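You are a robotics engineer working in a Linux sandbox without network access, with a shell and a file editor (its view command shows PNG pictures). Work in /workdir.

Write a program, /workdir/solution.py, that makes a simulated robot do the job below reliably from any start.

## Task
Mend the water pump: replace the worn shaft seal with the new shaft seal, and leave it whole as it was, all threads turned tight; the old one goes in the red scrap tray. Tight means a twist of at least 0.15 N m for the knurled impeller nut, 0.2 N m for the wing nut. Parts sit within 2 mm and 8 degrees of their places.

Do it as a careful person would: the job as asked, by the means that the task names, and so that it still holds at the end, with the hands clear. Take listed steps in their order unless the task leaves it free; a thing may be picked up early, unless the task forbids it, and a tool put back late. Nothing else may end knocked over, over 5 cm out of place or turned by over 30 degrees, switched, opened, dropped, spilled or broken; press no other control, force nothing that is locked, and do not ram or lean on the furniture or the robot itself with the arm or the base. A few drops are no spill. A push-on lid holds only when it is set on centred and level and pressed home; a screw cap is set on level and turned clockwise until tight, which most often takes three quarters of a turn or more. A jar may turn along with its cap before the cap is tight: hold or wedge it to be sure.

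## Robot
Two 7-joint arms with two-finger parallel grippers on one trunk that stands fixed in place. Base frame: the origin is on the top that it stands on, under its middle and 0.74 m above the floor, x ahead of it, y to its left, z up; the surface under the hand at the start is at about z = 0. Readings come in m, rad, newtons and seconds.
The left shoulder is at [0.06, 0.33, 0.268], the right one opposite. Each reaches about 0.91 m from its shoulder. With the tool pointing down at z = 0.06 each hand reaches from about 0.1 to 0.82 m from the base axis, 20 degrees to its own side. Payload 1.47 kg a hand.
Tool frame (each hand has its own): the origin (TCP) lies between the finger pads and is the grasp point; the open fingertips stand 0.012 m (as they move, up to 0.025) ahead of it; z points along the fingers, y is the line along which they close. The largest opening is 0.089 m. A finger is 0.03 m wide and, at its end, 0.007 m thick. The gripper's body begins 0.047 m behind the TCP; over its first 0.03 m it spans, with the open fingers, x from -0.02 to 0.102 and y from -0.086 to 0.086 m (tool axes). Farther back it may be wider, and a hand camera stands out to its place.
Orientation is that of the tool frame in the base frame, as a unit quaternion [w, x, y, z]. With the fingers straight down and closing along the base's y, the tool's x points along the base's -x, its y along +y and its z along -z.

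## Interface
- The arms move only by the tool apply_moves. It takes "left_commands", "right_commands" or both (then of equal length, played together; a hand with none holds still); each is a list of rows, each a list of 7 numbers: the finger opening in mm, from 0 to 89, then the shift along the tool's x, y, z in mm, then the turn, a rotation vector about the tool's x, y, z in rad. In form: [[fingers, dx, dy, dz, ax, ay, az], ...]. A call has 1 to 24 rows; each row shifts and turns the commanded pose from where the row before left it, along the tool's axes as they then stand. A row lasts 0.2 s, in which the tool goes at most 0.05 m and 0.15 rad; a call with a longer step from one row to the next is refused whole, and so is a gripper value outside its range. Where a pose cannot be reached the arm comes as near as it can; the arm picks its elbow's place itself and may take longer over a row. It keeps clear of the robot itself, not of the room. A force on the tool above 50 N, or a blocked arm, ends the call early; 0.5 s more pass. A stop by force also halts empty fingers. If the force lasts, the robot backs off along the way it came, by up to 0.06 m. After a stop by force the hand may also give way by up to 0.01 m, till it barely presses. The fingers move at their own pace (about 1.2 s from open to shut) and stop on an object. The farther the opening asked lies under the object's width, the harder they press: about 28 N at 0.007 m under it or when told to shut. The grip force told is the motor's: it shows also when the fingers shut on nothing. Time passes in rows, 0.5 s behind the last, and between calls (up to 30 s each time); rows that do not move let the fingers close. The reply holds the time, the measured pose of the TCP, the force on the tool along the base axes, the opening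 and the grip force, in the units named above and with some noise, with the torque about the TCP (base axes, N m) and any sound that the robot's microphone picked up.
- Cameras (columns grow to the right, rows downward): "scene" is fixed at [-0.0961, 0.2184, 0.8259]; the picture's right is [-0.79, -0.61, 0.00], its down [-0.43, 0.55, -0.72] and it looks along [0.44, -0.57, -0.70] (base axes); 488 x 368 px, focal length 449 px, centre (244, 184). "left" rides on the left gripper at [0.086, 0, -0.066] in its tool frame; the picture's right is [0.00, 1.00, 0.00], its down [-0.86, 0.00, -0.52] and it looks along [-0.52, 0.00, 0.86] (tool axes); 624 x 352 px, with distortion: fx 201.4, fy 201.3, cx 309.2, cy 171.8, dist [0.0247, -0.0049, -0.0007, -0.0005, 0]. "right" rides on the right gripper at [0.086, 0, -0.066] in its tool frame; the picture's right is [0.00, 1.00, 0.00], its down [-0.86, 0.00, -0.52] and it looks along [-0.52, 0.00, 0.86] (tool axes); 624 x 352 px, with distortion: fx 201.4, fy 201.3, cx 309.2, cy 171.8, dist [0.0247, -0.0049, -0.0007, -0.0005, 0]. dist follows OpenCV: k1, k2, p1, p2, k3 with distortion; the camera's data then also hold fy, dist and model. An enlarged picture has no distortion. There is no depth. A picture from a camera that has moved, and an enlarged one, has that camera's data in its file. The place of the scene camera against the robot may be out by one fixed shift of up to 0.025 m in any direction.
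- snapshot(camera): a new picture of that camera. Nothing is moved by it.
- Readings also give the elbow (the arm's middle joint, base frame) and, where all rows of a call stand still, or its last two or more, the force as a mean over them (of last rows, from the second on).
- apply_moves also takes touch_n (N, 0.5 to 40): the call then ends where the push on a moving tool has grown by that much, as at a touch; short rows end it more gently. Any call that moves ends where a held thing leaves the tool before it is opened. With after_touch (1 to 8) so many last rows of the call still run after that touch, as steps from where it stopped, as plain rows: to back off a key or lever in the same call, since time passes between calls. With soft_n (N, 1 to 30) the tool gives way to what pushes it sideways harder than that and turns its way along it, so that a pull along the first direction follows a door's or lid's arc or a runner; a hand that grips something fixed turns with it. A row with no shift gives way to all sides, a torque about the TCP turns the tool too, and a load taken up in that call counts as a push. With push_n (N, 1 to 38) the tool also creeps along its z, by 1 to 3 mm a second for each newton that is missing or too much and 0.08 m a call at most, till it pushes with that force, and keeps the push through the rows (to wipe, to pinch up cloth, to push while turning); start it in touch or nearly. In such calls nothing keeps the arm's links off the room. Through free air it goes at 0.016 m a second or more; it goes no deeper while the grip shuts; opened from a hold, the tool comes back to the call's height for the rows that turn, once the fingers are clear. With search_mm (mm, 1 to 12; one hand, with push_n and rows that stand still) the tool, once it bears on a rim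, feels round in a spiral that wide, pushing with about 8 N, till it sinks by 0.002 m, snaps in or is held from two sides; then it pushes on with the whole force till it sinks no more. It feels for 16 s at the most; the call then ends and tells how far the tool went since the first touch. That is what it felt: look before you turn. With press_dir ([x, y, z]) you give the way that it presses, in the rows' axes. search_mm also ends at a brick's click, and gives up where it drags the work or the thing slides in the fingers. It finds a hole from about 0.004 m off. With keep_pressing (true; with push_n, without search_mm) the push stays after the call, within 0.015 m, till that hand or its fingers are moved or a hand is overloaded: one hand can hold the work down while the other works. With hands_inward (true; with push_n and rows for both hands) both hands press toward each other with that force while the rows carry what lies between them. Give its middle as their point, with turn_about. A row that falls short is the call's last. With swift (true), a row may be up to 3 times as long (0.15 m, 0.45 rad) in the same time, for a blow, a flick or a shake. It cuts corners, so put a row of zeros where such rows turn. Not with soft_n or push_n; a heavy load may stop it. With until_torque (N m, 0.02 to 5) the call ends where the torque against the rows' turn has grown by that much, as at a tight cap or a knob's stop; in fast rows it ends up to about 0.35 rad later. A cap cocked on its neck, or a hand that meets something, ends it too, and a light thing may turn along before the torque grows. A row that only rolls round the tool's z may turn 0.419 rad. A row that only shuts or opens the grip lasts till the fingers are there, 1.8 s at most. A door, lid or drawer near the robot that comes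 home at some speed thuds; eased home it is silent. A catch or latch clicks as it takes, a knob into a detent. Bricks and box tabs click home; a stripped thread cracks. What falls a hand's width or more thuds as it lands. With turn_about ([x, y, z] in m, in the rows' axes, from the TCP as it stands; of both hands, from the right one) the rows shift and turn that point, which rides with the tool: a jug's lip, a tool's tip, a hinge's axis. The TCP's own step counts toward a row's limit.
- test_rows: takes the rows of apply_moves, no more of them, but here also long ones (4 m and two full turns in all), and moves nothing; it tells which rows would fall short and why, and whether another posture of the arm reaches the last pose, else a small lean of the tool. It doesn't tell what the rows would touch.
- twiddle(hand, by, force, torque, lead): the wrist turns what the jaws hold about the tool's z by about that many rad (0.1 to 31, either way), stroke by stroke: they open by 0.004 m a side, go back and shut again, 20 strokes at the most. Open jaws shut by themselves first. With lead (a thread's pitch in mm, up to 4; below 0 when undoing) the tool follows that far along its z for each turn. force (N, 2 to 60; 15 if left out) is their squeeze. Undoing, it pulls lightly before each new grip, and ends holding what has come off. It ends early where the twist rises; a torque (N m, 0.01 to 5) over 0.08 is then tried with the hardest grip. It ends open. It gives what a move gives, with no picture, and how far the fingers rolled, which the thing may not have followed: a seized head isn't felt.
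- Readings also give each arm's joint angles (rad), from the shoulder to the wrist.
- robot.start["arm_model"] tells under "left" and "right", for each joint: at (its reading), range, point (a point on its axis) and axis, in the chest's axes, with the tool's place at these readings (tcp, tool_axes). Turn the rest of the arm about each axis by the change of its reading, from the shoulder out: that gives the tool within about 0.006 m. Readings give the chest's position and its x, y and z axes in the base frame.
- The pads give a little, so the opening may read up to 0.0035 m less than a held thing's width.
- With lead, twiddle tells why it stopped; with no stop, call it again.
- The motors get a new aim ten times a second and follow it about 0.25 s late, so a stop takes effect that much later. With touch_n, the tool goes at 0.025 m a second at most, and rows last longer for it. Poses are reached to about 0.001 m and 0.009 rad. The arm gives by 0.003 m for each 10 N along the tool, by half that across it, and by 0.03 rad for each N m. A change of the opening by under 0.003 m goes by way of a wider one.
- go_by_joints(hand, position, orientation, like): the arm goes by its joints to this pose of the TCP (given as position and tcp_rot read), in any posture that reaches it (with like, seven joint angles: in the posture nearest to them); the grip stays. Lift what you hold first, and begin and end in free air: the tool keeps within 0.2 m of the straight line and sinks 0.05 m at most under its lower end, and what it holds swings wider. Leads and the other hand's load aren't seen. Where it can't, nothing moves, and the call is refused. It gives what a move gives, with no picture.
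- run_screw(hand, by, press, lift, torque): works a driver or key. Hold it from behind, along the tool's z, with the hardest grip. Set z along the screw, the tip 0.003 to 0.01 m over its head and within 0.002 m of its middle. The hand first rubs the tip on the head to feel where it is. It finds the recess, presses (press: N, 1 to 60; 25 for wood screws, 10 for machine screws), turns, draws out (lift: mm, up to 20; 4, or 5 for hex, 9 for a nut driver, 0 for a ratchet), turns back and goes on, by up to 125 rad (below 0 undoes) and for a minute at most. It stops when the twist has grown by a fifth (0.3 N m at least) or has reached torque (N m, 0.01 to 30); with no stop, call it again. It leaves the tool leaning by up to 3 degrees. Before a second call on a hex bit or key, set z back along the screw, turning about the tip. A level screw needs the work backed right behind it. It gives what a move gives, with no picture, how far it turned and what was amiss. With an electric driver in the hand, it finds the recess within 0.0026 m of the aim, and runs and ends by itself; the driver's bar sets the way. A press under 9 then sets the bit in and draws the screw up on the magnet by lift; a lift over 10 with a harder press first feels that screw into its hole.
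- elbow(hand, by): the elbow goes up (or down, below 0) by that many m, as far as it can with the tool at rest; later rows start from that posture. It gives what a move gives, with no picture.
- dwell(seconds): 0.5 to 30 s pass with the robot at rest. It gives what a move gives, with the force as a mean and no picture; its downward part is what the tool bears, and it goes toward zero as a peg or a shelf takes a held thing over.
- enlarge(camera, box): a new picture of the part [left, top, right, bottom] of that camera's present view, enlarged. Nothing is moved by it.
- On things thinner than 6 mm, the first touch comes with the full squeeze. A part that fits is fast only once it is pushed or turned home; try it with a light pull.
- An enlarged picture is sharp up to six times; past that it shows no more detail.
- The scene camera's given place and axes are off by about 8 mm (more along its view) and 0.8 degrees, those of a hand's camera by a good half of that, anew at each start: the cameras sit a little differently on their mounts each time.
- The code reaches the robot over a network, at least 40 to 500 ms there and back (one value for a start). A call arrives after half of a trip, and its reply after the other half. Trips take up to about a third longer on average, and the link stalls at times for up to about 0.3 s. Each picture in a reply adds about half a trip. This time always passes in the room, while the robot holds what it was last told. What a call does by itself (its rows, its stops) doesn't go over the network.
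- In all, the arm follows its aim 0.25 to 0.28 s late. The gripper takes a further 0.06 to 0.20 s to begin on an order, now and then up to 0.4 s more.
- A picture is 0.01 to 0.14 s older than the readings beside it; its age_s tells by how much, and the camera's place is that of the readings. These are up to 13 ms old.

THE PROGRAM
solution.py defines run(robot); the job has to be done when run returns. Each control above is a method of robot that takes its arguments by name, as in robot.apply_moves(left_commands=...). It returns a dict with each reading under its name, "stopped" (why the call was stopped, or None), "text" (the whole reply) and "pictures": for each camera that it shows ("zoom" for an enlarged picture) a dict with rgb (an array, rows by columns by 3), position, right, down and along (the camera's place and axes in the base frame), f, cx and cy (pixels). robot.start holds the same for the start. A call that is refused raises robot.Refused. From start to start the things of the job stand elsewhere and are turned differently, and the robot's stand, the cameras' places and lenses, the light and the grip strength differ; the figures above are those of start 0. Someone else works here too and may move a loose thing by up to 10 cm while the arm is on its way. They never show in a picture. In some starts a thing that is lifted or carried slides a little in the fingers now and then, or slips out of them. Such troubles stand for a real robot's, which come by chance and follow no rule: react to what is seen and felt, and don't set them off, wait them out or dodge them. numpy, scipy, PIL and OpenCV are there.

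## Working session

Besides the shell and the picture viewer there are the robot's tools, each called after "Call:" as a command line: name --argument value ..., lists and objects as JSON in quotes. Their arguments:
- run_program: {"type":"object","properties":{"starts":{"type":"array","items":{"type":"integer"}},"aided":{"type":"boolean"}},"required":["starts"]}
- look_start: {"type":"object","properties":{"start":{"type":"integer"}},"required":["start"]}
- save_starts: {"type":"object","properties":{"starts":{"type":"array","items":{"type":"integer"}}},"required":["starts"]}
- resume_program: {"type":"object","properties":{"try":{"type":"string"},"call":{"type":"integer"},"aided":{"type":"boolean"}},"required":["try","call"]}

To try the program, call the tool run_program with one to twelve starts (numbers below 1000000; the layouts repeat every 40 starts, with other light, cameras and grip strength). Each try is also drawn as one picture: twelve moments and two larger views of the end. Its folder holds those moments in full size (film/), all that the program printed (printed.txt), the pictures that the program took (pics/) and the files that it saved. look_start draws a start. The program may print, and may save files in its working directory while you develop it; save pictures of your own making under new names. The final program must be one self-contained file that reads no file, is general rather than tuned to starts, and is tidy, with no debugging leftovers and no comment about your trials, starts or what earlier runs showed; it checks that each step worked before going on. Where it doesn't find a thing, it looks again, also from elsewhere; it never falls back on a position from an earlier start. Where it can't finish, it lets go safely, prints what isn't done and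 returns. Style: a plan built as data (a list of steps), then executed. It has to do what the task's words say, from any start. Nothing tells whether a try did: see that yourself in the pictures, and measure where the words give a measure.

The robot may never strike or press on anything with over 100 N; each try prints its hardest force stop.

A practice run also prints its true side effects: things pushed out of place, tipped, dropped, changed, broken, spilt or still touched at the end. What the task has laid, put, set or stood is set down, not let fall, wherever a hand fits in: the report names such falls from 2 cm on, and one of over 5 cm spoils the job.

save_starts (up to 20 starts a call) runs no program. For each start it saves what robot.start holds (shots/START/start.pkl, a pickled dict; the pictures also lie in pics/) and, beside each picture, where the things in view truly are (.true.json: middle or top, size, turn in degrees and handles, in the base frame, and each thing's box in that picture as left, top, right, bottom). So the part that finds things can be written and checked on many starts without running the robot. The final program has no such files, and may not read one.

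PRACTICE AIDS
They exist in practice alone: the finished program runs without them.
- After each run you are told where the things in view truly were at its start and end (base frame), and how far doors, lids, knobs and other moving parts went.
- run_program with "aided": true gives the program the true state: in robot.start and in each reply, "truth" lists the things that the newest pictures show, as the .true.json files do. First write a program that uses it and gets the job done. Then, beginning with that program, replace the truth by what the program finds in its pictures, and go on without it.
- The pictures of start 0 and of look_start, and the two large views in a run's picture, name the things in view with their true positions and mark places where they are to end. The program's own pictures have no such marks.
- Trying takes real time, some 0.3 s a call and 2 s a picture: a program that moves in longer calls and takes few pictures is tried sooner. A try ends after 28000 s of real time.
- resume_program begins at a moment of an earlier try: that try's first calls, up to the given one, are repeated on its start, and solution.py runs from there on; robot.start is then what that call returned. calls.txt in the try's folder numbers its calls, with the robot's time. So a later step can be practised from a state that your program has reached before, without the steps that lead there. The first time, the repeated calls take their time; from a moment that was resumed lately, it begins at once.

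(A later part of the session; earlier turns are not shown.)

```bash
cd /workdir && cat src/a_head.py src/b_vision.py
```

```text
"""Replace the shaft seal of a water pump, working with the right arm and its hand camera."""
from dataclasses import dataclass, field, replace
from functools import lru_cache
from itertools import chain, islice, product

import cv2
import numpy as np
from scipy import ndimage
from scipy.optimize import least_squares
from scipy.spatial.transform import Rotation

PI = np.pi
UPRIGHT = np.array([0.0, 0.0, 1.0])


class Trouble(Exception):
    """Something did not go as expected."""


class OutOfReach(Trouble):
    """The arm fell short of a pose."""


def at(place, z):
    """The point over a place at the height z."""
    return np.array([place[0], place[1], z])


def heading(angle):
    return np.array([np.cos(angle), np.sin(angle), 0.0])


def apart(a, b):
    """The distance of two places, seen from above."""
    return float(np.hypot(a[0] - b[0], a[1] - b[1]))


def nearest(angle, to, period=2 * PI):
    """The angle's equivalent that lies nearest to another."""
    return to + (angle - to + period / 2) % period - period / 2


def about_z(angle):
    return Rotation.from_rotvec([0.0, 0.0, angle])


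# ---------------------------------------------------------------- pictures

CAMERA_AXES = ("right", "down", "along")


class Mount:
    """Where the hand camera sits on the tool: the given place and a correction that is measured."""
    spread = np.array([0.005] * 3 + [0.007] * 3)

    def __init__(self, picture, tcp, tool):
        self.place = tool.inv().apply(np.array(picture["position"]) - tcp)
        self.axes = tool.inv() * camera_axes(picture)
        self.error = np.zeros(6)

    def axes_at(self, tool):
        return dict(zip(CAMERA_AXES, (tool * self.axes).as_matrix().T))


def camera_axes(picture):
    return Rotation.from_matrix(np.column_stack([picture[name] for name in CAMERA_AXES]))


class View:
    """A picture of the hand camera, with the tool's place at that moment."""

    def __init__(self, picture, tcp, mount):
        self.rgb = np.asarray(picture["rgb"], np.float32)
        self.smooth = cv2.GaussianBlur(self.rgb, (0, 0), 0.8)
        self.focal = np.array([picture["f"], picture.get("fy", picture["f"])])
        self.centre = np.array([picture["cx"], picture["cy"]]) - 0.5
        self.dist = picture.get("dist")
        self.axes = camera_axes(picture)
        self.tcp, self.tool, self.mount = tcp, self.axes * mount.axes.inv(), mount

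    def camera(self):
        error = self.mount.error
        return self.tcp + self.tool.apply(self.mount.place + error[:3]), self.axes * Rotation.from_rotvec(error[3:])

    def project(self, points):
        place, axes = self.camera()
        q = (points - place) @ axes.as_matrix()
        depth = np.maximum(q[..., 2], 1e-3)
        x, y = q[..., 0] / depth, q[..., 1] / depth
        if self.dist is not None:
            k1, k2, p1, p2, k3 = self.dist
            r = np.minimum(x * x + y * y, 3.5)
            x, y = x * k + 2 * p1 * x * y + p2 * (r + 2 * x * x), y * k + p1 * (r + 2 * y * y) + 2 * p2 * x * y
        return np.stack([x, y], -1) * self.focal + self.centre

    def scale(self, point):
        """Pixels per metre at a point."""
        place, axes = self.camera()
        return self.focal[0] / max(axes.inv().apply(point - place)[2], 0.02)

    def shows(self, pixels, border=2):
        height, width = self.rgb.shape[:2]
        u, v = pixels[..., 0], pixels[..., 1]
        return (u > border) & (v > border) & (u < width - 1 - border) & (v < height - 1 - border)

    def sample(self, pixels, image=None):
        grid = np.clip(pixels, -9, 9999).astype(np.float32).reshape(len(pixels), -1, 2)
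        found = cv2.remap(self.smooth if image is None else image, grid, None, cv2.INTER_LINEAR,
                          borderMode=cv2.BORDER_REPLICATE)
        return found.reshape(*pixels.shape[:-1], -1)

    def flatten(self, grid, z):
        """The picture as seen from above on the plane z, and which of its cells the picture covers."""
        pixels = self.project(grid.points(z))
        blur = 0.5 * grid.cell * self.scale(at(grid.middle, z))
        return self.sample(pixels, cv2.GaussianBlur(self.rgb, (0, 0), max(blur, 0.5))), self.shows(pixels)


class Grid:
    """Square cells round a place on the table; the first index runs along x."""

    def __init__(self, middle, reach, cell):
        self.middle, self.cell, self.half = at(middle, 0.0), cell, int(np.ceil(reach / cell))

    def points(self, z=0.0):
        steps = np.arange(-self.half, self.half + 1) * self.cell
        x, y = np.meshgrid(steps, steps, indexing="ij")
        return self.middle + np.stack([x, y, np.full_like(x, z)], -1)

    def place(self, index):
        return self.middle + at(np.array(index) - self.half, 0.0) * self.cell

    def index(self, points):
        steps = np.round((points[..., :2] - self.middle[:2]) / self.cell).astype(int) + self.half
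        return tuple(np.moveaxis(np.clip(steps, 0, 2 * self.half), -1, 0))


def edge_field(image):
    """For each pixel a complex number: its length tells how clear an edge is, its angle twice the normal's."""
    image = np.sqrt(image + 8.0)
    gx, gy = np.gradient(image, axis=(0, 1))
    xx, yy, xy = (gx * gx).sum(-1), (gy * gy).sum(-1), (gx * gy).sum(-1)
    return (xx - yy + 2j * xy) / (xx + yy + 0.2 ** 2)


def ring_match(view, grid, rims, foot):
    """For each cell, how well level rims (radius, height) round it match the picture's edges."""
    margin = int(np.ceil(max(radius for radius, _ in rims) / grid.cell)) + 2
    wide = Grid(grid.middle, (grid.half + margin - 0.5) * grid.cell, grid.cell)
    x, y = np.meshgrid(*[np.arange(-margin, margin + 1.0)] * 2, indexing="ij")
    total = 0.0
    for z in sorted({z for _, z in rims}):
        image, seen = view.flatten(wide, foot + z)
        edges = edge_field(image) * seen
        kernel = 0.0
        for radius in (r for r, height in rims if height == z):
            band = np.exp(-0.5 * ((np.hypot(x, y) - radius / grid.cell) / 0.6) ** 2)
            kernel = kernel + band / band.sum() * np.exp(2j * np.arctan2(y, x))
        total = total + cv2.filter2D(edges.real, -1, kernel.real) + cv2.filter2D(edges.imag, -1, kernel.imag)
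    return total[margin:-margin, margin:-margin] / len(rims)


def peaks(score, size, least):
    """The indices at which a score is the best of its neighbourhood, the highest first."""
    found = np.argwhere((score == ndimage.maximum_filter(score, size)) & (score > least))
    return sorted(map(tuple, found), key=lambda index: -score[index])


def ring(radius, z, centre=(0.0, 0.0), count=72):
    """A level circle as an outline: pairs of close points along it."""
    angles = np.arange(count)[:, None] * 2 * PI / count + [0.0, 0.01]
    return at(centre, z) + radius * np.stack([np.cos(angles), np.sin(angles), 0 * angles], -1)


def outline_of(rims):
    return np.concatenate([ring(radius, z) for radius, z in rims])


def placed(outline, place, yaw=0.0):
    return outline @ about_z(yaw).as_matrix().T + place


def trace(view, outline):
    """The outline's pixels and normals in the picture."""
    pixels = view.project(outline)
    along = pixels[..., 1, :] - pixels[..., 0, :]
    along /= np.linalg.norm(along, axis=-1, keepdims=True) + 1e-12
    return pixels[..., 0, :], along[..., ::-1] * [1, -1]


def find_edges(view, outline, reach):
    """The edges next to an outline: which of its points have one, at what pixels, with what normals."""
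    pixels, normals = trace(view, outline)
    span = max(reach * view.scale(outline[:, 0].mean(0)), 2.0)
    steps = np.arange(-span, span + 0.01, 0.5)
    lines = pixels[:, None] + normals[:, None] * steps[:, None]
    along = normals[:, None, ::-1] * [1, -1]
    profile = np.sqrt(sum(view.sample(lines + along * k) for k in (-1.5, 0, 1.5)) / 3 + 8.0)
    slope = np.linalg.norm(np.gradient(profile, axis=1), axis=2)
    best = np.clip(np.argmax(slope * np.exp(-0.5 * (steps / span) ** 2), 1), 1, len(steps) - 2)
    before, peak, after = (slope[np.arange(len(best)), best + k] for k in (-1, 0, 1))
    good = (peak >= before) & (peak >= after) & (peak > 0.05) & view.shows(pixels, span)
    shift = steps[best] + 0.25 * (before - after) / np.minimum(before - 2 * peak + after, -1e-9)
    return good, (pixels + normals * shift[:, None])[good], normals[good]


def fit_outline(views, model, start, spread, reaches=(0.0012, 0.0007, 0.0004)):
    """Adjust the numbers of model(numbers), an outline, until it lies on the pictures' edges.

    spread tells how far each number is expected to be from its start.
    """
    start, spread = np.asarray(start, float), np.asarray(spread, float)
    numbers = start
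    for reach in reaches:
        outline = model(numbers)
        found = [(view, view.scale(outline[:, 0].mean(0)), *find_edges(view, outline, reach)) for view in views]

        def misses(x):
            points = model(x)[:, 0]
            gaps = np.concatenate([((view.project(points[good]) - pixels) * normals).sum(1) / scale
                                   for view, scale, good, pixels, normals in found]) / (0.3 * reach)
            return np.r_[0.4 * np.sign(gaps) * np.sqrt(np.log1p(gaps ** 2)), (x - start) / spread]

        numbers = least_squares(misses, numbers, x_scale=spread, max_nfev=15).x
    model(numbers)
    return numbers


def edge_support(view, outline, blur):
    """For each point of outlines (any number of them, in the leading axes), how well an edge runs along it: up to 1."""
    step = max(blur * view.scale(outline.reshape(-1, 3).mean(0)), 0.7)
    edges = edge_field(cv2.resize(cv2.GaussianBlur(view.rgb, (0, 0), step), None, fx=1 / step, fy=1 / step))
    pixels, normals = trace(view, outline)
    found = view.sample((pixels + 0.5) / step - 0.5, np.stack([edges.real, edges.imag], -1).astype(np.float32))
    wanted = (normals[..., 1] + 1j * normals[..., 0]) ** 2
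    return (found[..., 0] * wanted.real + found[..., 1] * wanted.imag) * view.shows(pixels)


def outline_match(view, outline, blur=0.0003):
    return edge_support(view, outline, blur).mean(-1)


def tones(rgb):
    """Greenness, blueness and brightness, each on a log scale."""
    red, green, blue = np.moveaxis(np.log(rgb + 6.0), -1, 0)
    return np.stack([green - (red + blue) / 2, blue - red, (red + green + blue) / 3], -1)


def blueness(rgb):
    return tones(rgb)[..., 1]


def redness(rgb):
    return (rgb[..., 0] - rgb[..., 1]) / (rgb[..., 0] + rgb[..., 1] + 12.0)
```

```bash
cd /workdir && cat src/c_things.py
```

```text
# ---------------------------------------------------------------- the things and how they look
# A rim is a level round edge, (radius, height over the thing's foot). Lengths are in m, openings in mm.
# A block is (x from, x to, y from, y to, height), a drum an upright cylinder (radius, height).
# The pump's x runs from its axis toward the outlet, its y through the two studs.

COVER_RIMS, COVER_SEAT = ((0.0199, 0.040), (0.01455, 0.040), (0.0449, 0.0125)), 0.096
CASING_RIMS = ((0.035, 0.1008), (0.0449, 0.1015))
HUB_RIMS, HUB_SEAT = ((0.00695, 0.009), (0.00333, 0.009)), 0.110
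SHAFT_TOP, STUD_TOP, STUD_SPAN = 0.113, 0.119, 0.062
EAR_TOP, EAR_THICKNESS, EAR_RADIUS = 0.014, 0.008, 0.0095
PUMP_BLOCKS = ((-0.065, 0.065, -0.065, 0.065, 0.012),                                           # the base plate
               (0.0, 0.072, -0.025, 0.025, 0.056), (0.04, 0.075, -0.012, 0.012, 0.098),         # the outlet
               (-0.010, 0.010, 0.04, 0.072, 0.102), (-0.003, 0.003, 0.059, 0.065, STUD_TOP),    # the ears and studs
               (-0.010, 0.010, -0.072, -0.04, 0.102), (-0.003, 0.003, -0.065, -0.059, STUD_TOP))
PUMP_DRUMS = ((0.048, 0.076), (0.005, SHAFT_TOP))
CASING_WALL = 0.035, 0.046, 0.102       # its inner and outer radius, and its height
TRAY_HALF, TRAY_WALL, TRAY_TOP, TRAY_FLOOR = np.array([0.054, 0.044]), 0.004, 0.031, 0.004
PITCH, THREAD = 0.001, 0.006
GOOD_MATCH = 0.45


def wing_outline():
    """Both faces of both wings of a wing nut; they lie along x."""
    corners = np.array([(5.5, 9.2), (8.6, 18), (9.8, 19.6), (11, 20), (13.5, 20), (15, 19), (15.9, 17.3), (16.5, 12.3),
                        (16.2, 11.2), (12.2, 5.2), (7, 2.9)])
    run = np.r_[0, np.cumsum(np.linalg.norm(np.diff(corners, axis=0), axis=1))]
    steps = np.arange(0.5, run[-1] - 0.5, 0.8)[:, None] + [0.0, 0.05]
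    x, z = np.interp(steps, run, corners[:, 0]), np.interp(steps, run, corners[:, 1])
    return np.concatenate([np.stack([end * x, face + 0 * x, z], -1) for end in (1, -1) for face in (1.5, -1.5)]) / 1000


def ear_outline(z):
    """The ends of the two ears that the studs go through; they lie along y."""
    outer_half = ring(EAR_RADIUS, z, (0, STUD_SPAN), 48)[:25]
    return np.concatenate([outer_half, outer_half * [-1, -1, 1]])


def on_studs(outline):
    return np.concatenate([outline + [0, side * STUD_SPAN, 0] for side in (1, -1)])


def tray_outline():
    corners = np.array([(1, 1), (-1, 1), (-1, -1), (1, -1), (1, 1)])
    steps = (np.arange(4)[:, None] + np.linspace(0.15, 0.85, 12)).reshape(-1, 1) + [0.0, 0.01]
    x, y = (np.interp(steps, range(5), corners[:, k]) for k in (0, 1))
    return np.concatenate([np.stack([x * TRAY_HALF[0], y * TRAY_HALF[1], z + 0 * x], -1) for z in (0.0, TRAY_TOP)])


def tray_blocks():
    (x, y), wall = TRAY_HALF, TRAY_WALL
    return ((-x, x, -y, y, TRAY_FLOOR), (-x, wall - x, -y, y, TRAY_TOP), (x - wall, x, -y, y, TRAY_TOP),
            (-x, x, -y, wall - y, TRAY_TOP), (-x, x, y - wall, y, TRAY_TOP))


@dataclass(eq=False)
class Part:
    """A part of the pump, and what is known of where it is.

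    Its state is "pump" (in its place), "loose" (over its shaft or studs, but not known to be home), "hand",
    "table" (seen to stand upright there), "fallen" (lying anywhere, anyhow), "tray" or "lost".
    """
    name: str
    hue: tuple                  # its greenness and blueness
    rims: tuple                 # those that show best from above
    under_rims: tuple           # those that show from below
    drums: tuple                # these and its blocks enclose it
    width: float                # between the fingers
    opening: float              # of the fingers round it
    grip: float                 # height of the TCP over its foot
    waist: float                # height at which it is taken when it is not upright
    seat: float                 # height of its foot on the pump
    more_rims: tuple = ()       # others that show from above
    blocks: tuple = ()
    marks: np.ndarray = None    # edges that show how it is turned
    stud: int = 0               # the side of the stud that it sits on; 0 for the pump's axis
    flat: bool = False          # gripped by flat faces, which lie along its x
    reversible: bool = False    # has the same outline upside down
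    chamfer: bool = False       # its bore has one, and that end has to be up
    stroke: float = 0.0         # a nut's turn in one grip
    torques: tuple = ()         # the twist that a nut is given; the lower ones are for fingers that slip
    state: str = "pump"
    place: np.ndarray = None    # of its foot
    axis: np.ndarray = field(default_factory=lambda: UPRIGHT)       # from its foot to its top
    tumbled: bool = False       # has been lost from sight, and may have turned over
    yaw: float = 0.0
    rise: float = 0.0           # how far it stands over its seat

    @property
    def radius(self):
        return max([radius for radius, _ in self.drums] + [block[3] for block in self.blocks])

    @property
    def height(self):
        return max(height for _, height in self.drums)

    @property
    def top(self):
        return self.place + self.axis * self.height

    @property
    def guide(self):
        """The height of the shaft or studs that it goes over."""
        return STUD_TOP if self.stud or self.radius > STUD_SPAN else SHAFT_TOP

    def lean(self, toward):
        """How far it leans toward a heading, when it has fallen."""
        return np.arctan2(self.axis @ heading(toward), self.axis[2])


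def make_parts():
    seal = dict(rims=((0.01255, 0.012), (0.0053, 0.0112)), under_rims=((0.01255, 0.0), (0.0053, 0.0008)),
                drums=((0.0125, 0.012),), width=25, opening=35, grip=0.0272, waist=0.006, seat=0.076, reversible=True)
    wing_nut = dict(hue=(0.0, 0.0), rims=HUB_RIMS, under_rims=raised(HUB_RIMS, -0.009), marks=wing_outline(),
                    drums=((0.0165, 0.020),), width=3.2, opening=43, grip=0.0355, waist=0.0135, seat=HUB_SEAT,
                    flat=True, stroke=PI, torques=(0.30, 0.24))
    parts = [
        Part("first wing nut", stud=1, **wing_nut),
        Part("second wing nut", stud=-1, **wing_nut),
        Part("cover", hue=(0.03, 0.55), rims=COVER_RIMS,
             under_rims=((0.0449, 0.0055), (0.0343, 0.0), (0.030, 0.0), (0.0149, 0.0057)),
             marks=np.concatenate([ear_outline(EAR_TOP), on_studs(ring(0.0037, EAR_TOP, count=36))]),
             drums=((0.046, 0.016), (0.020, 0.040)), blocks=((-0.010, 0.010, -0.072, 0.072, 0.016),),
             width=40, opening=54, grip=0.046, waist=0.028, seat=COVER_SEAT),
        Part("knurled nut", hue=(0.0, 0.0), rims=((0.0106, 0.012), (0.0034, 0.012)),
             under_rims=((0.0106, 0.0), (0.0034, 0.0)),
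             drums=((0.011, 0.012),), width=22, opening=32, grip=0.028, waist=0.006, seat=0.104,
             reversible=True, chamfer=True, stroke=4.6, torques=(0.22, 0.18, 0.155)),
        Part("impeller", hue=(0.34, -1.13), rims=((0.01095, 0.016), (0.0053, 0.016)),
             under_rims=((0.033, 0.0), (0.0053, 0.0)), more_rims=((0.0239, 0.006), (0.033, 0.006)),
             drums=((0.033, 0.010), (0.011, 0.016)), width=22, opening=33, grip=0.0332, waist=0.014, seat=0.088),
        Part("worn seal", hue=(-0.05, -0.62), **seal),
        Part("new seal", hue=(-0.06, 0.88), state="lost", **seal),
    ]
    return {part.name: part for part in parts}


def raised(rims, by):
    return tuple((radius, z + by) for radius, z in rims)


def best_place(view, rims, near, reach, cell=0.0005):
    """Where within reach of a foot point the rims match best, and how well."""
    grid = Grid(near, reach, cell)
    score = ring_match(view, grid, rims, near[2])
    best = np.unravel_index(np.argmax(score), score.shape)
    return at(grid.place(best), near[2]), score[best]


def best_yaw(views, outline, place, around, reach=PI / 2, step=0.01, blur=0.0004):
    """How an outline at a place is most likely turned, and how well it then matches."""
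    yaws = around + np.arange(-reach, reach, step)
    outlines = np.stack([placed(outline, place, yaw) for yaw in yaws])
    score = np.mean([outline_match(view, outlines, blur) for view in views], 0)
    return yaws[np.argmax(score)], score.max()


def colour_fits(view, part, foot):
    radius, z = max(part.rims)
    seen = np.median(blueness(view.sample(view.project(ring(0.8 * radius, z)[:, 0] + foot))))
    return abs(seen - part.hue[1]) < 0.35 + 0.2 * abs(part.hue[1])


def see_part(view, part, near, reach):
    """The foot point and yaw of a part that stands upright within reach of a foot point, or None."""
    foot, _ = best_place(view, part.rims, near, reach)
    rims = outline_of(part.rims)
    foot[:2] = fit_outline([view], lambda x: placed(rims, at(x, near[2])), foot[:2], [0.002] * 2, (0.0006, 0.0004))
    each = [outline_match(view, placed(ring(*rim), foot)) for rim in part.rims]
    if np.mean(each) < GOOD_MATCH or min(each) < 0.2 or not colour_fits(view, part, foot):
        return None
    return foot, part.yaw if part.marks is None else best_yaw([view], part.marks, foot, part.yaw)[0]


def shows_chamfer(view, part):
    """Whether the bore of a standing part has a chamfer on top: a ring round it that is shaded unlike the face."""
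    radius, top = part.rims[0][0], part.top
    x = fit_outline([view], lambda x: ring(x[2], top[2], x), [*top[:2], radius], [0.001, 0.001, 0.0005], (0.0005, 0.0003))
    bore, edge, face = (tones(view.sample(view.project(ring(share * x[2], top[2], x)[:, 0]), view.rgb))[:, 2]
                        for share in (0.276, 0.333, 0.4))
    return np.abs(edge - face).mean() > 0.25 * np.abs(bore - face).mean()


def likely_places(view, rims, middle, reach, blue=False, count=4):
    """The places in a wide view where level rims may be, the likeliest first."""
    radius, top = max(rims)
    grid = Grid(middle, reach, max(0.0008, 0.8 / view.scale(at(middle, top))))
    score = ring_match(view, grid, rims, 0.0)
    if blue:
        colour = cv2.GaussianBlur(blueness(view.flatten(grid, top)[0]), (0, 0), 0.4 * radius / grid.cell)
        score = score * np.clip(colour / 0.4, 0.2, 1.0)
    return [grid.place(index) for index in peaks(score, int(0.02 / grid.cell), 0.2)[:count]]


def likeness(rgb, part):
    """How much colours are like a part's: 0 to 1."""
    hue = np.array(part.hue)
    return np.exp(-0.5 * (((tones(rgb)[..., :2] - hue) / ([0.04, 0.15] + 0.2 * np.abs(hue))) ** 2).sum(-1))


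def patches(view, part, near):
    """For each pixel, how much a patch of the part's size and colour, with sharp edges, stands out there."""
    size = min(part.radius, 0.045) * view.scale(near)
    sharp = cv2.GaussianBlur(np.abs(edge_field(view.smooth)), (0, 0), 0.2 * size)
    cue = (likeness(view.smooth, part) * np.minimum(sharp / 0.15, 1)).astype(np.float32)
    return np.maximum(cv2.GaussianBlur(cue, (0, 0), 0.55 * size) - 0.8 * cv2.GaussianBlur(cue, (0, 0), 1.3 * size), 0)


@lru_cache(maxsize=None)
def edges_of(part):
    """A part's edges about its middle, and for each point on them the normals of two faces; it shows if one of them does."""
    edges, faces = [], []
    for rims, level in ((part.rims + part.more_rims, UPRIGHT), (part.under_rims, -UPRIGHT)):
        for radius, z in rims:
            edges.append(ring(radius, z, count=24 if radius > 0.006 else 12))
            outward = edges[-1][:, 0] * [1, 1, 0] * (radius == max(rims)[0])
            faces.append(np.stack([np.tile(level, (len(outward), 1)), outward], 1))
    if part.flat:
        edges.append(part.marks[::3])
        faces.append(np.tile([[0, 1, 0], [0, -1, 0]], (len(edges[-1]), 1, 1)))
    elif part.marks is not None:
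        for level, drop in ((UPRIGHT, 0.0), (-UPRIGHT, EAR_THICKNESS)):
            edges.append(part.marks[::3] - UPRIGHT * drop)
            faces.append(np.tile(level, (len(edges[-1]), 2, 1)))
    return np.concatenate(edges) - UPRIGHT * part.height / 2, np.concatenate(faces)


def pose_match(view, part, middles, turns, blur):
    """For each of many poses, how well the part's visible edges, its two flanks and its colour fit the picture."""
    def posed(points):
        return points @ turns.transpose(0, 2, 1) + middles[:, None]

    (edges, faces), (radius, top) = edges_of(part), part.rims[0]
    to_camera = np.einsum("pji,pj->pi", turns, view.camera()[0] - middles)
    across = np.cross(UPRIGHT, to_camera / np.linalg.norm(to_camera, axis=1, keepdims=True))[:, None]
    side_on = np.linalg.norm(across, axis=-1)
    steps = (np.linspace(0.15, 0.85, 7)[:, None] + [0.0, 0.01]).reshape(-1, 1) * UPRIGHT * top - UPRIGHT * part.height / 2
    flanks = [posed(steps + way * radius * across / side_on[..., None]) for way in (1, -1)]
    outlines = np.concatenate([posed(edges.reshape(-1, 3)), *flanks], 1).reshape(len(middles), -1, 2, 3)
    weights = np.c_[(np.einsum("nki,pi->pnk", faces, to_camera) > 0).any(-1), np.tile(side_on ** 2, len(steps))]
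    shape = (edge_support(view, outlines, blur) * weights).sum(-1) / np.maximum(weights.sum(-1), 0.3 * len(edges))
    radius, top = max(part.rims + part.more_rims)
    radius = max(0.75 * radius, radius - 0.006)
    inside = posed(np.concatenate([ring(radius, share * top - part.height / 2, count=6)[:, 0] for share in (0.1, 0.9)]))
    return shape * np.minimum(0.4 + likeness(view.sample(view.project(inside)), part).mean(-1), 1.0)


def fit_pose(views, part, near, bench):
    """The match, middle and rotation of the part's best pose near a point.

    Many poses are drawn at random, and then more of them, ever closer round the best.
    """
    chance, blur = np.random.default_rng(0), max(0.0014, part.radius / 18)
    middles = near + chance.normal(0, part.radius / 4, (6000, 3)) * [1, 1, 1.5]
    middles[:, 2] = np.abs(middles[:, 2] - 0.005) + 0.005
    turns = Rotation.from_quat(chance.normal(size=(len(middles), 4)))
    while True:
        poses = middles, turns.as_matrix()
        score = np.mean([pose_match(view, part, *poses, blur) for view in views], 0) * bench.may_lie(part, *poses)
        best = np.repeat(np.argsort(-score)[:70], 20)
        if blur < 0.00045:
            return score.max(), middles[best[0]], turns[best[0]]
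        steps = chance.normal(0, min(1.4 * blur, 1100 * blur ** 2), (2, len(best), 3))
        spins = chance.uniform(-PI, PI, (len(best), 1)) * (chance.random((len(best), 1)) < 0.2) * UPRIGHT
        middles = middles[best] + steps[0] * [1, 1, 1.5]
        turns = Rotation.from_rotvec(steps[1] / min(part.radius, 0.03)) * turns[best] * Rotation.from_rotvec(spins)
        blur *= 0.79


def see_lying(views, part, middle, reach, bench):
    """Where round a place a part seems to lie, the likeliest first, from views of several sides."""
    grid = Grid(middle, reach, 0.003)
    points = np.stack([grid.points(z) for z in np.arange(0.006, 0.15, 0.004)])
    score = 0.0
    for view in views:
        pixels = view.project(points)
        score = score + np.sqrt(view.sample(pixels, patches(view, part, middle))[..., 0] * view.shows(pixels)) / len(views)
    likely = peaks(score * bench.may_rest(part, points), (9, 7, 7), 0.1)[:6]
    poses = [fit_pose(views, part, points[index], bench) for index in likely]
    return [place for match, place, _ in sorted(poses, key=lambda pose: -pose[0]) if match > 0.55 * GOOD_MATCH]


def pump_rims(closed):
    return raised(COVER_RIMS, COVER_SEAT) if closed else CASING_RIMS


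def see_pump(view, closed, near, reach):
    """The axis of the pump, with its cover on or off, or None."""
    outline = outline_of(pump_rims(closed))
    axis, _ = best_place(view, pump_rims(closed), near, reach)
    axis[:2] = fit_outline([view], lambda x: placed(outline, at(x, 0.0)), axis[:2], [0.002] * 2, (0.0008, 0.0005))
    return axis if outline_match(view, placed(outline, axis)) > GOOD_MATCH else None


def see_pump_yaw(views, closed, axis):
    marks = np.concatenate([ear_outline(HUB_SEAT if closed else 0.102), on_studs(ring(0.002, STUD_TOP, count=24))])
    return outlet_side(views, axis, best_yaw(views, marks, axis, 0.0, step=0.004)[0])


def see_tray(view, middle, reach):
    """The middle and yaw of the red tray, or None."""
    grid, outline = Grid(middle, reach, 0.002), tray_outline()
    image, seen = view.flatten(grid, TRAY_TOP)
    labels, count = ndimage.label(ndimage.binary_closing((redness(image) > 0.3) & seen, iterations=2))
    for label in range(1, count + 1):
        cells = np.argwhere(labels == label)
        centre, sides, angle = cv2.minAreaRect(cells.astype(np.float32))
        short, long = np.sort(sides) * grid.cell
        if 0.078 < short < 0.135 and 0.098 < long < 0.155 and len(cells) > 0.6 * sides[0] * sides[1]:
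            shifts = Grid(grid.place(centre), 0.016, 0.002).points().reshape(-1, 3)
            poses = [(*shift[:2], np.radians(angle) + turn) for turn in (0, PI / 2) for shift in shifts]
            outlines = np.stack([placed(outline, at(pose, 0.0), pose[2]) for pose in poses])
            pose = poses[np.argmax(outline_match(view, outlines, 0.0015))]
            pose = fit_outline([view], lambda x: placed(outline, at(x, 0.0), x[2]), pose,
                               [0.004, 0.004, 0.1], (0.003, 0.002))
            return at(pose, 0.0), pose[2]
    return None


def see_bare_table(view, grid, round_about):
    """The cells that show the bare table top: wide, even patches of the colour that prevails round a place."""
    image, seen = view.flatten(grid, 0.0)
    tone = tones(image)
    near = seen & (np.linalg.norm(grid.points() - at(round_about, 0.0), axis=-1) < 0.25)
    off = np.abs(tone - np.median(tone[near], 0)) / [0.06, 0.22, 0.75]
    even = np.hypot(*np.gradient(tone[..., 2])) < 0.09
    labels, _ = ndimage.label(ndimage.binary_opening(seen & even & (off.max(-1) < 1), iterations=2))
    wide = np.bincount(labels.ravel()) * grid.cell ** 2 > 0.006
    return wide[labels] & (labels > 0)


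def fit_mount(sightings, mount, axis, yaw, cells):
    """Measure the camera's mount from sightings (view, rims, their place on the pump); gives the pump's axis and yaw."""
    for cell in cells:
        found = []
        for view, rims, place in sightings:
            top = max(z for _, z in rims)
            seen, match = best_place(view, rims, placed(at(place, 0.0), axis, yaw), 25 * cell, cell)
            if match > 0.4:
                found.append((view, at(place, top), view.project(at(seen, top))))

        def misses(x):
            mount.error = x[:6]
            gaps = [(view.project(placed(point, at(x[6:8], 0.0), x[8])) - pixel) / view.scale(point + axis)
                    for view, point, pixel in found]
            return np.r_[np.ravel(gaps) / 0.0004, x[:6] / mount.spread, (x[8] - yaw) / 0.1]

        x = least_squares(misses, np.r_[mount.error, axis[:2], yaw], loss="soft_l1", x_scale=0.005).x
        mount.error, axis, yaw = x[:6], at(x[6:8], 0.0), x[8]
    return axis, yaw


def refine_mount(views, mount, axis, yaw):
    """Fit the mount and the closed pump to all its rims; gives the pump's axis and yaw, and how well they match."""
    whole = np.concatenate([outline_of(pump_rims(True)), on_studs(outline_of(raised(HUB_RIMS, HUB_SEAT)))])

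    def model(x):
        mount.error = x[:6]
        return placed(whole, at(x[6:8], 0.0), x[8])

    x = fit_outline(views, model, np.r_[mount.error, axis[:2], yaw], np.r_[mount.spread, 0.01, 0.01, 0.1],
                    (0.0016, 0.001, 0.0006, 0.0004))
    return at(x[6:8], 0.0), x[8], [outline_match(view, model(x)) for view in views]


def outlet_side(views, axis, yaw):
    """Of the two ways that the pump may face, the one with the brass outlet at its x."""
    def brass(way):
        spot = placed(ring(0.002, 0.095, (0.071, 0), 8)[:, 0], axis, way)
        showing = [view for view in views if view.shows(view.project(spot)).all()]
        return sum(-blueness(view.sample(view.project(spot))).mean() for view in showing)

    return max((yaw, yaw + PI), key=brass)
```

```bash
cd /workdir && cat src/d_arm.py src/e_bench.py
```

```text
# ---------------------------------------------------------------- the arm

UP = [0, 0, -1]                 # in the axes of a tool that points down
MOST_SHIFT, MOST_TURN, MOST_ROLL, MOST_ROWS = 0.048, 0.145, 0.41, 24
MOST_TWIST = 2.3                # of the wrist, from where the camera faces away from the shoulder
NEAREST, FARTHEST = 0.187, 0.66  # of the wrist, from the shoulder's axis


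@dataclass(eq=False)
class Stance:
    """A pose of the tool, fingers down: the TCP, the heading of the camera's side, and the wrist's lean that way."""
    place: np.ndarray
    yaw: float
    tilt: float = 0.0

    @property
    def tool(self):
        return Rotation.from_euler("ZXY", [self.yaw, PI, -self.tilt])

    def higher(self, by):
        return Stance(self.place + [0, 0, by], self.yaw, self.tilt)

    def level(self, z):
        return self.higher(z - self.place[2])

    def equals(self, other):
        turn = abs(self.yaw - other.yaw) + abs(self.tilt - other.tilt)
        return np.linalg.norm(self.place - other.place) < 0.002 and turn < 0.01

    def resembles(self, other):
        return apart(self.place, other.place) < 0.02 and abs(self.yaw - other.yaw) + 2 * abs(self.tilt - other.tilt) < 0.4


class Arm:
    """One arm with its gripper and camera. Its aim is the commanded pose, from which the next row goes on."""

    def __init__(self, robot, hand):
        self.robot, self.hand, self.reading = robot, hand, robot.start
        self.shoulder = at(np.add(robot.start["chest position"], robot.start["arm_model"][hand]["point"][0]), 0.0)
        self.opening = min(self.gap, 89.0)
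        self.aim_here()
        self.mount = Mount(robot.start["pictures"][hand], self.tcp, self.tool)

    def read(self, name):
        return self.reading[f"{self.hand}_{name}"]

    @property
    def tcp(self):
        return np.array(self.read("position"))

    @property
    def tool(self):
        w, x, y, z = self.read("tcp_rot")
        return Rotation.from_quat([x, y, z, w])

    @property
    def camera(self):
        return self.tcp + self.tool.apply(self.mount.place)

    @property
    def gap(self):
        return self.read("finger_gap") * 1000

    @property
    def stance(self):
        place, tool = self.aim
        _, side, ahead = tool.as_matrix().T
        yaw = nearest(np.arctan2(side[0], -side[1]), self.facing(place, self.read("joint angles")[6]))
        return Stance(place, yaw, np.arcsin(-ahead @ heading(yaw)))

    @property
    def twist(self):
        return self.facing(self.aim[0]) - self.stance.yaw

    def aim_here(self):
        self.aim = self.tcp, self.tool

    def facing(self, place, twist=0.0):
        """The yaw that the tool has over a place with the wrist at this twist."""
        return np.arctan2(place[1] - self.shoulder[1], place[0] - self.shoulder[0]) - twist

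    def spans(self, stance):
        """Whether a stance lies in the ring and the twist that the arm works in."""
        wrist = stance.place - stance.tool.apply([0, 0, 0.25])
        twist = self.facing(stance.place) - stance.yaw
        return NEAREST <= apart(wrist, self.shoulder) <= FARTHEST and abs(twist) <= MOST_TWIST

    def reaches(self, stances):
        rows = self.rows(stances, cut=False)
        return "fall short" not in self.robot.test_rows(**{f"{self.hand}_commands": rows})["text"]

    def way(self, start, goal, step=MOST_SHIFT):
        """Stances from one to another, on a curve round the shoulder."""
        ends = np.array([[apart(end.place, self.shoulder), self.facing(end.place), end.place[2], end.yaw, end.tilt]
                         for end in (start, goal)])
        out, swing, rise, turn, lean = np.abs(ends[1] - ends[0])
        length = np.linalg.norm([out, swing * ends[:, 0].max(), rise])
        count = int(max(length / step, (turn + lean) / MOST_TURN) * 1.02) + 1
        return [Stance(at(self.shoulder + radius * heading(azimuth), z), yaw, tilt)
                for radius, azimuth, z, yaw, tilt in np.linspace(*ends, count + 1)[1:]]

    def rows(self, stances, origin=None, cut=True):
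        """The rows that lead through stances, from the aim or another pose."""
        (place, tool), rows = origin or self.aim, []
        for stance in stances:
            shift, turn = stance.place - place, (tool.inv() * stance.tool).as_rotvec()
            pieces = int(cut * max(np.linalg.norm(shift) / MOST_SHIFT, np.linalg.norm(turn) / MOST_TURN)) + 1
            for _ in range(pieces):
                rows.append([self.opening, *tool.inv().apply(shift / pieces) * 1000, *turn / pieces])
                place, tool = place + shift / pieces, tool * Rotation.from_rotvec(turn / pieces)
        return np.array(rows).tolist()

    def still(self, count=1):
        return [[self.opening, 0, 0, 0, 0, 0, 0]] * count

    def rolling(self, angle, step=MOST_ROLL):
        """Rows that turn the tool about its own axis, counter-clockwise from above."""
        count = int(abs(angle) / step) + 1
        return [[self.opening, 0, 0, 0, 0, 0, -float(angle) / count]] * count

    def send(self, rows, **options):
        """Play rows. Tells whether a touch, a torque or a search that was asked for ended them."""
        for first in range(0, len(rows), MOST_ROWS):
            some = rows[first:first + MOST_ROWS]
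            self.reading = self.robot.apply_moves(**{f"{self.hand}_commands": some}, **options)
            stop, short = self.reading["stopped"], "out of reach" in self.reading["text"]
            for row in some:
                place, tool = self.aim
                self.aim = place + tool.apply(row[1:4]) / 1000, tool * Rotation.from_rotvec(row[4:])
            if stop or short or "push_n" in options:
                self.aim_here()
            if short:
                raise OutOfReach("a pose is out of reach")
            if stop and (not options or any(words in stop for words in ("left the tool", "passed its limit", "blocked"))):
                raise Trouble(stop)
            if stop:
                return True
        return False

    def go(self, goal, step=MOST_SHIFT, rest=1, **options):
        """Move to a stance; back again if the arm falls short of it."""
        start = self.stance
        try:
            return self.send(self.rows(self.way(start, goal, step)) + self.still(rest), **options)
        except OutOfReach:
            self.send(self.rows(self.way(self.stance, start, step)))
            raise

    def settle(self, goal, opening=None):
        """Make up what the measured pose lacks of a stance and take that as the aim; then maybe set the fingers."""
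        rows = self.rows([goal], (self.tcp, self.tool))
        if opening is not None:
            self.opening = opening
            rows += self.still()
        self.send(rows)
        self.aim = goal.place, goal.tool

    def open(self, opening):
        self.opening = opening
        self.send(self.still())
        self.aim_here()

    def unfold(self, stance):
        """Go to a stance by the joints, into a posture from which the wrist can turn far both ways."""
        x, y, z, w = stance.tool.as_quat().tolist()
        azimuth = float(self.facing(stance.place))
        self.reading = self.robot.go_by_joints(hand=self.hand, position=stance.place.tolist(), orientation=[w, x, y, z],
                                               like=[azimuth, -0.5, 0.0, 2.2, 0.0, 1.3, azimuth - float(stance.yaw)])
        self.aim = stance.place, stance.tool
        if np.linalg.norm(self.tcp - stance.place) > 0.02:
            self.aim_here()
            raise Trouble("the arm did not get over the table")

    def snapshot(self):
        return View(self.robot.snapshot(camera=self.hand)["pictures"][self.hand], self.tcp, self.mount)

    def zoom(self, point, reach):
        """An enlarged view of what lies within reach of a point."""
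        whole = View({**self.robot.start["pictures"][self.hand], **self.mount.axes_at(self.tool)}, self.tcp, self.mount)
        size = np.array(whole.rgb.shape[1::-1], float)
        half = size / size[1] * np.clip(reach * whole.scale(point), size[1] / 12, size[1] / 2 - 1)
        middle = np.clip(whole.project(point), half, size - half)
        box = np.r_[middle - half, middle + half].astype(int).tolist()
        return View(self.robot.enlarge(camera=self.hand, box=box)["pictures"]["zoom"], self.tcp, self.mount)


# ---------------------------------------------------------------- the bench, and the room that the hand needs

MAST_RADIUS = 0.04
MARGINS = (0.001, 0.003, 0.007, 0.011, 0.016)


def fingertips(opening):
    """How far the fingertips stand ahead of the TCP; they swing forward as they shut."""
    return np.sqrt(0.055 ** 2 - (opening / 2000 - 0.009) ** 2) - 0.030


def box_points(x, y, z, spacing=0.011):
    steps = [np.linspace(low, high, int((high - low) / step) + 2)
             for (low, high), step in zip((x, y, z), (spacing, spacing, 0.04))]
    return np.stack(np.meshgrid(*steps), -1).reshape(-1, 3)


@lru_cache(maxsize=None)
def hand_points(opening):
    """Points that fill the hand, in the tool's frame."""
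    half, tips = opening / 2000, fingertips(opening)
    link = np.linspace([0, half + 0.017, tips - 0.045], [0, 0.055 + 0.75 * half, -0.034 - 0.62 * half], 6)
    finger = np.concatenate([box_points((-0.015, 0.015), (half, half + 0.0075), (tips - 0.05, tips), 0.008),
                             box_points((-0.009, 0.009), (half, half + 0.0135), (tips - 0.05, tips - 0.009), 0.010),
                             *[link + [x, 0, 0] for x in (-0.010, 0.0, 0.010)], link[-2:] - [0, 0, 0.012]])
    return np.concatenate([
        finger, finger * [1, -1, 1],
        box_points((-0.027, 0.027), (-0.051, 0.051), (-0.080, -0.047)),                     # the body
        box_points((-0.038, 0.038), (-0.051, 0.051), (-0.150, -0.111)),
        box_points((-0.056, -0.030), (-0.020, 0.020), (-0.119, -0.080)),                    # its socket
        box_points((0.030, 0.108), (-0.020, 0.020), (-0.094, -0.055)),                      # the camera
        box_points((-0.048, 0.048), (-0.048, 0.048), (-0.190, -0.150), 0.02),               # the wrist
        box_points((-0.055, 0.055), (-0.055, 0.055), (-0.300, -0.220), 0.02),
    ])


def carried(points, stances):
    """Where points of the tool's frame are in each of some stances."""
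    return np.stack([stance.place + stance.tool.apply(points) for stance in stances])


@dataclass(eq=False)
class Hold:
    """How a part sits in the fingers."""
    part: Part
    foot: np.ndarray            # in the tool's frame
    turn: float                 # the part's yaw less the tool's
    tilt: float = 0.0           # of the tool, when the part is upright
    square: bool = True         # known to be upright and in the middle of the fingers

    @property
    def axes(self):
        """The part's axes in the tool's frame."""
        return Stance(self.foot, 0.0, self.tilt).tool.inv()

    def stance(self, foot, yaw, tilt=0.0):
        """The stance with this yaw and tilt that puts the part's foot at a point."""
        stance = Stance(foot, yaw, tilt)
        stance.place = foot - stance.tool.apply(self.foot)
        return stance

    def standing(self, foot, yaw, tilt):
        """Such a stance, raised so far that neither the hand nor the part dips below that point."""
        stance = self.stance(foot, yaw, tilt)
        lowest = stance.place[2] + stance.tool.apply(self.points(self.part.width))[:, 2].min()
        return stance.higher(max(foot[2] - lowest, 0.0))

    def points(self, opening):
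        """Points of the hand at an opening and of the part, in the tool's frame."""
        ends = np.concatenate([ring(self.part.radius * share, z, count=36)[:, 0]
                               for share, z in ((0.3, 0.0), (0.65, 0.0), (1.0, 0.0), (1.0, self.part.drums[0][1]))])
        return np.concatenate([hand_points(opening), self.foot + self.axes.apply(ends)])

    def shown(self, view, outline):
        """Where an outline of the part is, at the moment of a view."""
        return outline @ (view.tool * self.axes * about_z(self.turn)).as_matrix().T + view.tcp + view.tool.apply(self.foot)

    def as_seen(self, view):
        """The hold as a view shows it, after the part may have sagged, tipped or turned; this one if the view does not tell.

        A single view tells the distance badly, so that is fitted and then left aside.
        """
        def moved(farther, aside, sag, tilt):
            return replace(self, foot=self.foot + farther * ray / np.linalg.norm(ray) + [0, aside, sag], tilt=tilt)

        def best(holds, outline):
            return np.argmax(outline_match(view, np.stack([hold.shown(view, outline) for hold in holds]), 0.0005))

        part, rims = self.part, outline_of(self.part.rims)
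        ray = self.foot - [0, 0, part.height] - view.mount.place
        guesses = list(product(np.arange(-0.002, 0.0085, 0.001), [0.0], np.arange(-0.004, 0.014, 0.0006), [0.0]))
        x = fit_outline([view], lambda x: moved(*x).shown(view, rims), guesses[best([moved(*x) for x in guesses], rims)],
                        [0.002, 0.001, 0.002, 0.05], (0.0006, 0.0004))
        if outline_match(view, moved(*x).shown(view, rims)) < GOOD_MATCH:
            return self
        seen = replace(self, foot=self.foot + [0, 0, x[2] if abs(x[2]) > 0.0015 else 0.0])
        if part.marks is not None:
            turns = self.turn + np.arange(-0.5, 0.5, 0.005)
            seen.turn = turns[best([replace(moved(*x), turn=turn) for turn in turns], part.marks)]
        return seen if abs(x[3]) < 0.1 else replace(seen, tilt=x[3], square=False)


class Bench:
    """What is known of the table: where the things stand and how high they are."""

    def __init__(self, shoulders):
        self.shoulders, self.parts = shoulders, make_parts()
        self.pump, self.pump_yaw, self.tray, self.tray_yaw = None, 0.0, None, 0.0
        self.grid = Grid(shoulders[0] + [0.2, 0.15, 0], 0.6, 0.004)
        self.bare = np.zeros(self.grid.points().shape[:2], bool)
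        self.others = np.zeros(self.bare.shape)

    @property
    def closed(self):
        return self.parts["cover"].state in ("pump", "loose")

    def seat(self, part):
        """Where a part's foot is while it is over its shaft or studs."""
        return placed(np.array([0, part.stud * STUD_SPAN, part.seat + part.rise]), self.pump, self.pump_yaw)

    def standing_parts(self, without):
        """Each part whose place is known, with that place and its yaw."""
        for part in self.parts.values():
            if part is without or part.state in ("hand", "lost"):
                continue
            yield (part, self.seat(part), self.pump_yaw) if part.state in ("pump", "loose") else (part, part.place, part.yaw)

    def chart(self, views):
        """Mark the bare table, and take every large unknown patch for the foot of something steep and tall."""
        self.bare = np.any([see_bare_table(view, self.grid, self.pump) for view in views], 0)
        known = self.bare.copy()
        for place, radius in [(self.pump, 0.12), (self.tray, 0.085), *[(shoulder, 0.14) for shoulder in self.shoulders]]:
            known |= np.linalg.norm(self.grid.points() - place, axis=-1) < radius
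        inside = ndimage.distance_transform_edt(~known) * self.grid.cell
        large = ndimage.distance_transform_edt(inside < 0.045) * self.grid.cell < 0.045
        self.others = np.where(large, np.minimum(3 * inside, 0.29), 0.0)

    def solids(self, without):
        """Place, yaw, blocks and drums of each known thing; the first ones are the feet of the robot's mast and arms."""
        yield np.zeros(3), 0.0, (), ((MAST_RADIUS, 0.05),)
        for shoulder in self.shoulders:
            yield shoulder, 0.0, (), ((0.062, 0.06), (0.092, 0.012))
        if self.pump is not None:
            yield self.pump, self.pump_yaw, PUMP_BLOCKS, PUMP_DRUMS
            for part, place, yaw in self.standing_parts(without):
                yield place, yaw, part.blocks, part.drums
        if self.tray is not None:
            yield self.tray, self.tray_yaw, tray_blocks(), ()

    def heights(self, points, margin, without=None):
        """The height of what stands under points, or within a margin of them."""
        top = self.others[self.grid.index(points)]
        top = np.where(top > 0, np.minimum(top + 3 * margin, 0.29), 0.0)
        if self.pump is not None:
            (inner, outer, height), radius = CASING_WALL, np.linalg.norm((points - self.pump)[..., :2], axis=-1)
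            top = np.maximum(top, ((inner - margin <= radius) & (radius <= outer + margin)) * height)
        for place, yaw, blocks, drums in self.solids(without):
            x, y, _ = np.moveaxis(placed(points - place, 0.0, -yaw), -1, 0)
            for x0, x1, y0, y1, height in blocks:
                outside = (x - np.clip(x, x0, x1)) ** 2 + (y - np.clip(y, y0, y1)) ** 2
                top = np.maximum(top, (outside <= margin ** 2) * (place[2] + height))
            for radius, height in drums:
                top = np.maximum(top, (x * x + y * y <= (radius + margin) ** 2) * (place[2] + height))
        return top

    def lacking(self, stances, points, margin, without=None):
        """For each stance, how much higher it has to be for points of the tool to keep a margin from all things."""
        points = carried(points, stances)
        top = self.heights(points, margin, without)
        return (top + (top > TRAY_FLOOR) * margin / 2 - points[..., 2]).max(1)

    def room(self, stances, points, without=None):
        """For each stance, about how far points of the tool stay from all things, up to 16 mm."""
        from_mast = np.linalg.norm(carried(points, stances)[..., :2], axis=-1).min(1) - MAST_RADIUS
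        room = np.zeros(len(stances))
        for kept, margin in zip((0.0, *MARGINS), MARGINS):
            left = np.flatnonzero((room == kept) & (from_mast > margin))
            if len(left):
                room[left[self.lacking([stances[k] for k in left], points, margin, without) < 0.0005]] = margin
        return room

    def hidden(self, point, camera, without):
        """Whether a known thing stands on a point, or between it and a camera."""
        ray = np.linspace(point, camera, 100)
        return (self.heights(ray, 0.004, without) > ray[:, 2]).any()

    def may_rest(self, part, points):
        """Whether a part's middle can be at points: not in mid-air, and inside other things only as far as it is hollow."""
        lowest = self.heights(points, 0.0, part) + 0.004 - part.height * (part.radius > STUD_SPAN)
        highest = self.heights(points, 0.004, part) + min(part.radius, 0.03) + 0.008
        return (lowest < points[..., 2]) & (points[..., 2] < highest)

    def may_lie(self, part, middles, turns):
        """For each pose, 1 if a part can lie so; less by the share of its edges that would be inside other things."""
        edges = edges_of(part)[0][:, 0]
        points = edges[::len(edges) // 16] @ turns.transpose(0, 2, 1) + middles[:, None]
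        return self.may_rest(part, middles) * (self.heights(points, 0.0, part) < points[..., 2] + 0.004).mean(-1)

    def note(self, part, middle, turn):
        """Take over the pose in which a part was seen to lie."""
        side, _, axis = turn.as_matrix().T
        axis = -axis if part.reversible and axis @ (part.axis + UPRIGHT) < 0 else axis
        part.axis = axis if axis[2] < np.cos(0.35) else UPRIGHT
        part.yaw = nearest(np.arctan2(side[1], side[0]), part.yaw, PI)
        part.place = middle - part.axis * part.height / 2
        lowest = part.place[2] if part.axis is UPRIGHT else middle[2] + turn.apply(edges_of(part)[0][:, 0])[:, 2].min()
        if lowest < 0.003:
            part.place[2] -= lowest
        rise, in_tray = part.place[2] - part.seat, placed(middle - self.tray, 0.0, -self.tray_yaw)
        on_guide = apart(middle, self.seat(part)) < 0.004 and -0.004 < rise < part.guide - part.seat - 0.001
        if part.axis is UPRIGHT and on_guide:
            part.state, part.rise = "loose", 0.0 if rise < 0.0025 else THREAD if part.stroke else rise
        elif part.name == "worn seal" and (np.abs(in_tray) < [*TRAY_HALF, TRAY_TOP]).all():
            part.state = "tray"
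        else:
            part.state = "fallen"

    def workable(self, points):
        """Whether the right hand can work at places without getting behind the mast or near the other arm."""
        own, other = (points - shoulder for shoulder in self.shoulders)
        return (own[..., 0] > 0.1 * np.abs(own[..., 1])) & (np.hypot(other[..., 0], other[..., 1]) > 0.17)

    def free_places(self, part):
        """Bare places within the arm's reach where a part may stand for a while, the best first."""
        points = self.grid.points()

        def away(place):
            return np.linalg.norm(points - at(place, 0.0), axis=-1)

        cover, own = self.parts["cover"], self.shoulders[0]
        taken = [(self.pump, 0.11), (self.tray, 0.07), (np.zeros(3), 0.07), (self.shoulders[1], 0.1)]
        taken += [(place, other.radius + 0.005) for other, place, _ in self.standing_parts(part)]
        if self.closed and part is not cover:
            taken += [(place, cover.radius + 0.005) for place in islice(self.free_places(cover), 1)]
        spare = np.min([ndimage.distance_transform_edt(self.bare) * self.grid.cell,
                        *[away(place) - radius for place, radius in taken]], 0) - part.radius
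        from_tall = np.minimum(ndimage.distance_transform_edt(self.others < 0.02) * self.grid.cell, away((0, 0)) - 0.07)
        cost = away(self.pump) - 3 * np.minimum(spare, 0.045) - 2 * np.minimum(from_tall, 0.12)
        in_reach = (NEAREST + 0.04 <= away(own)) & (away(own) <= FARTHEST - 0.03) & self.workable(points)
        cost[(spare < 0.005) | ~in_reach] = np.inf
        while np.isfinite(cost.min()):
            place = points[np.unravel_index(np.argmin(cost), cost.shape)]
            yield place
            cost[away(place) < 0.03] = np.inf
```

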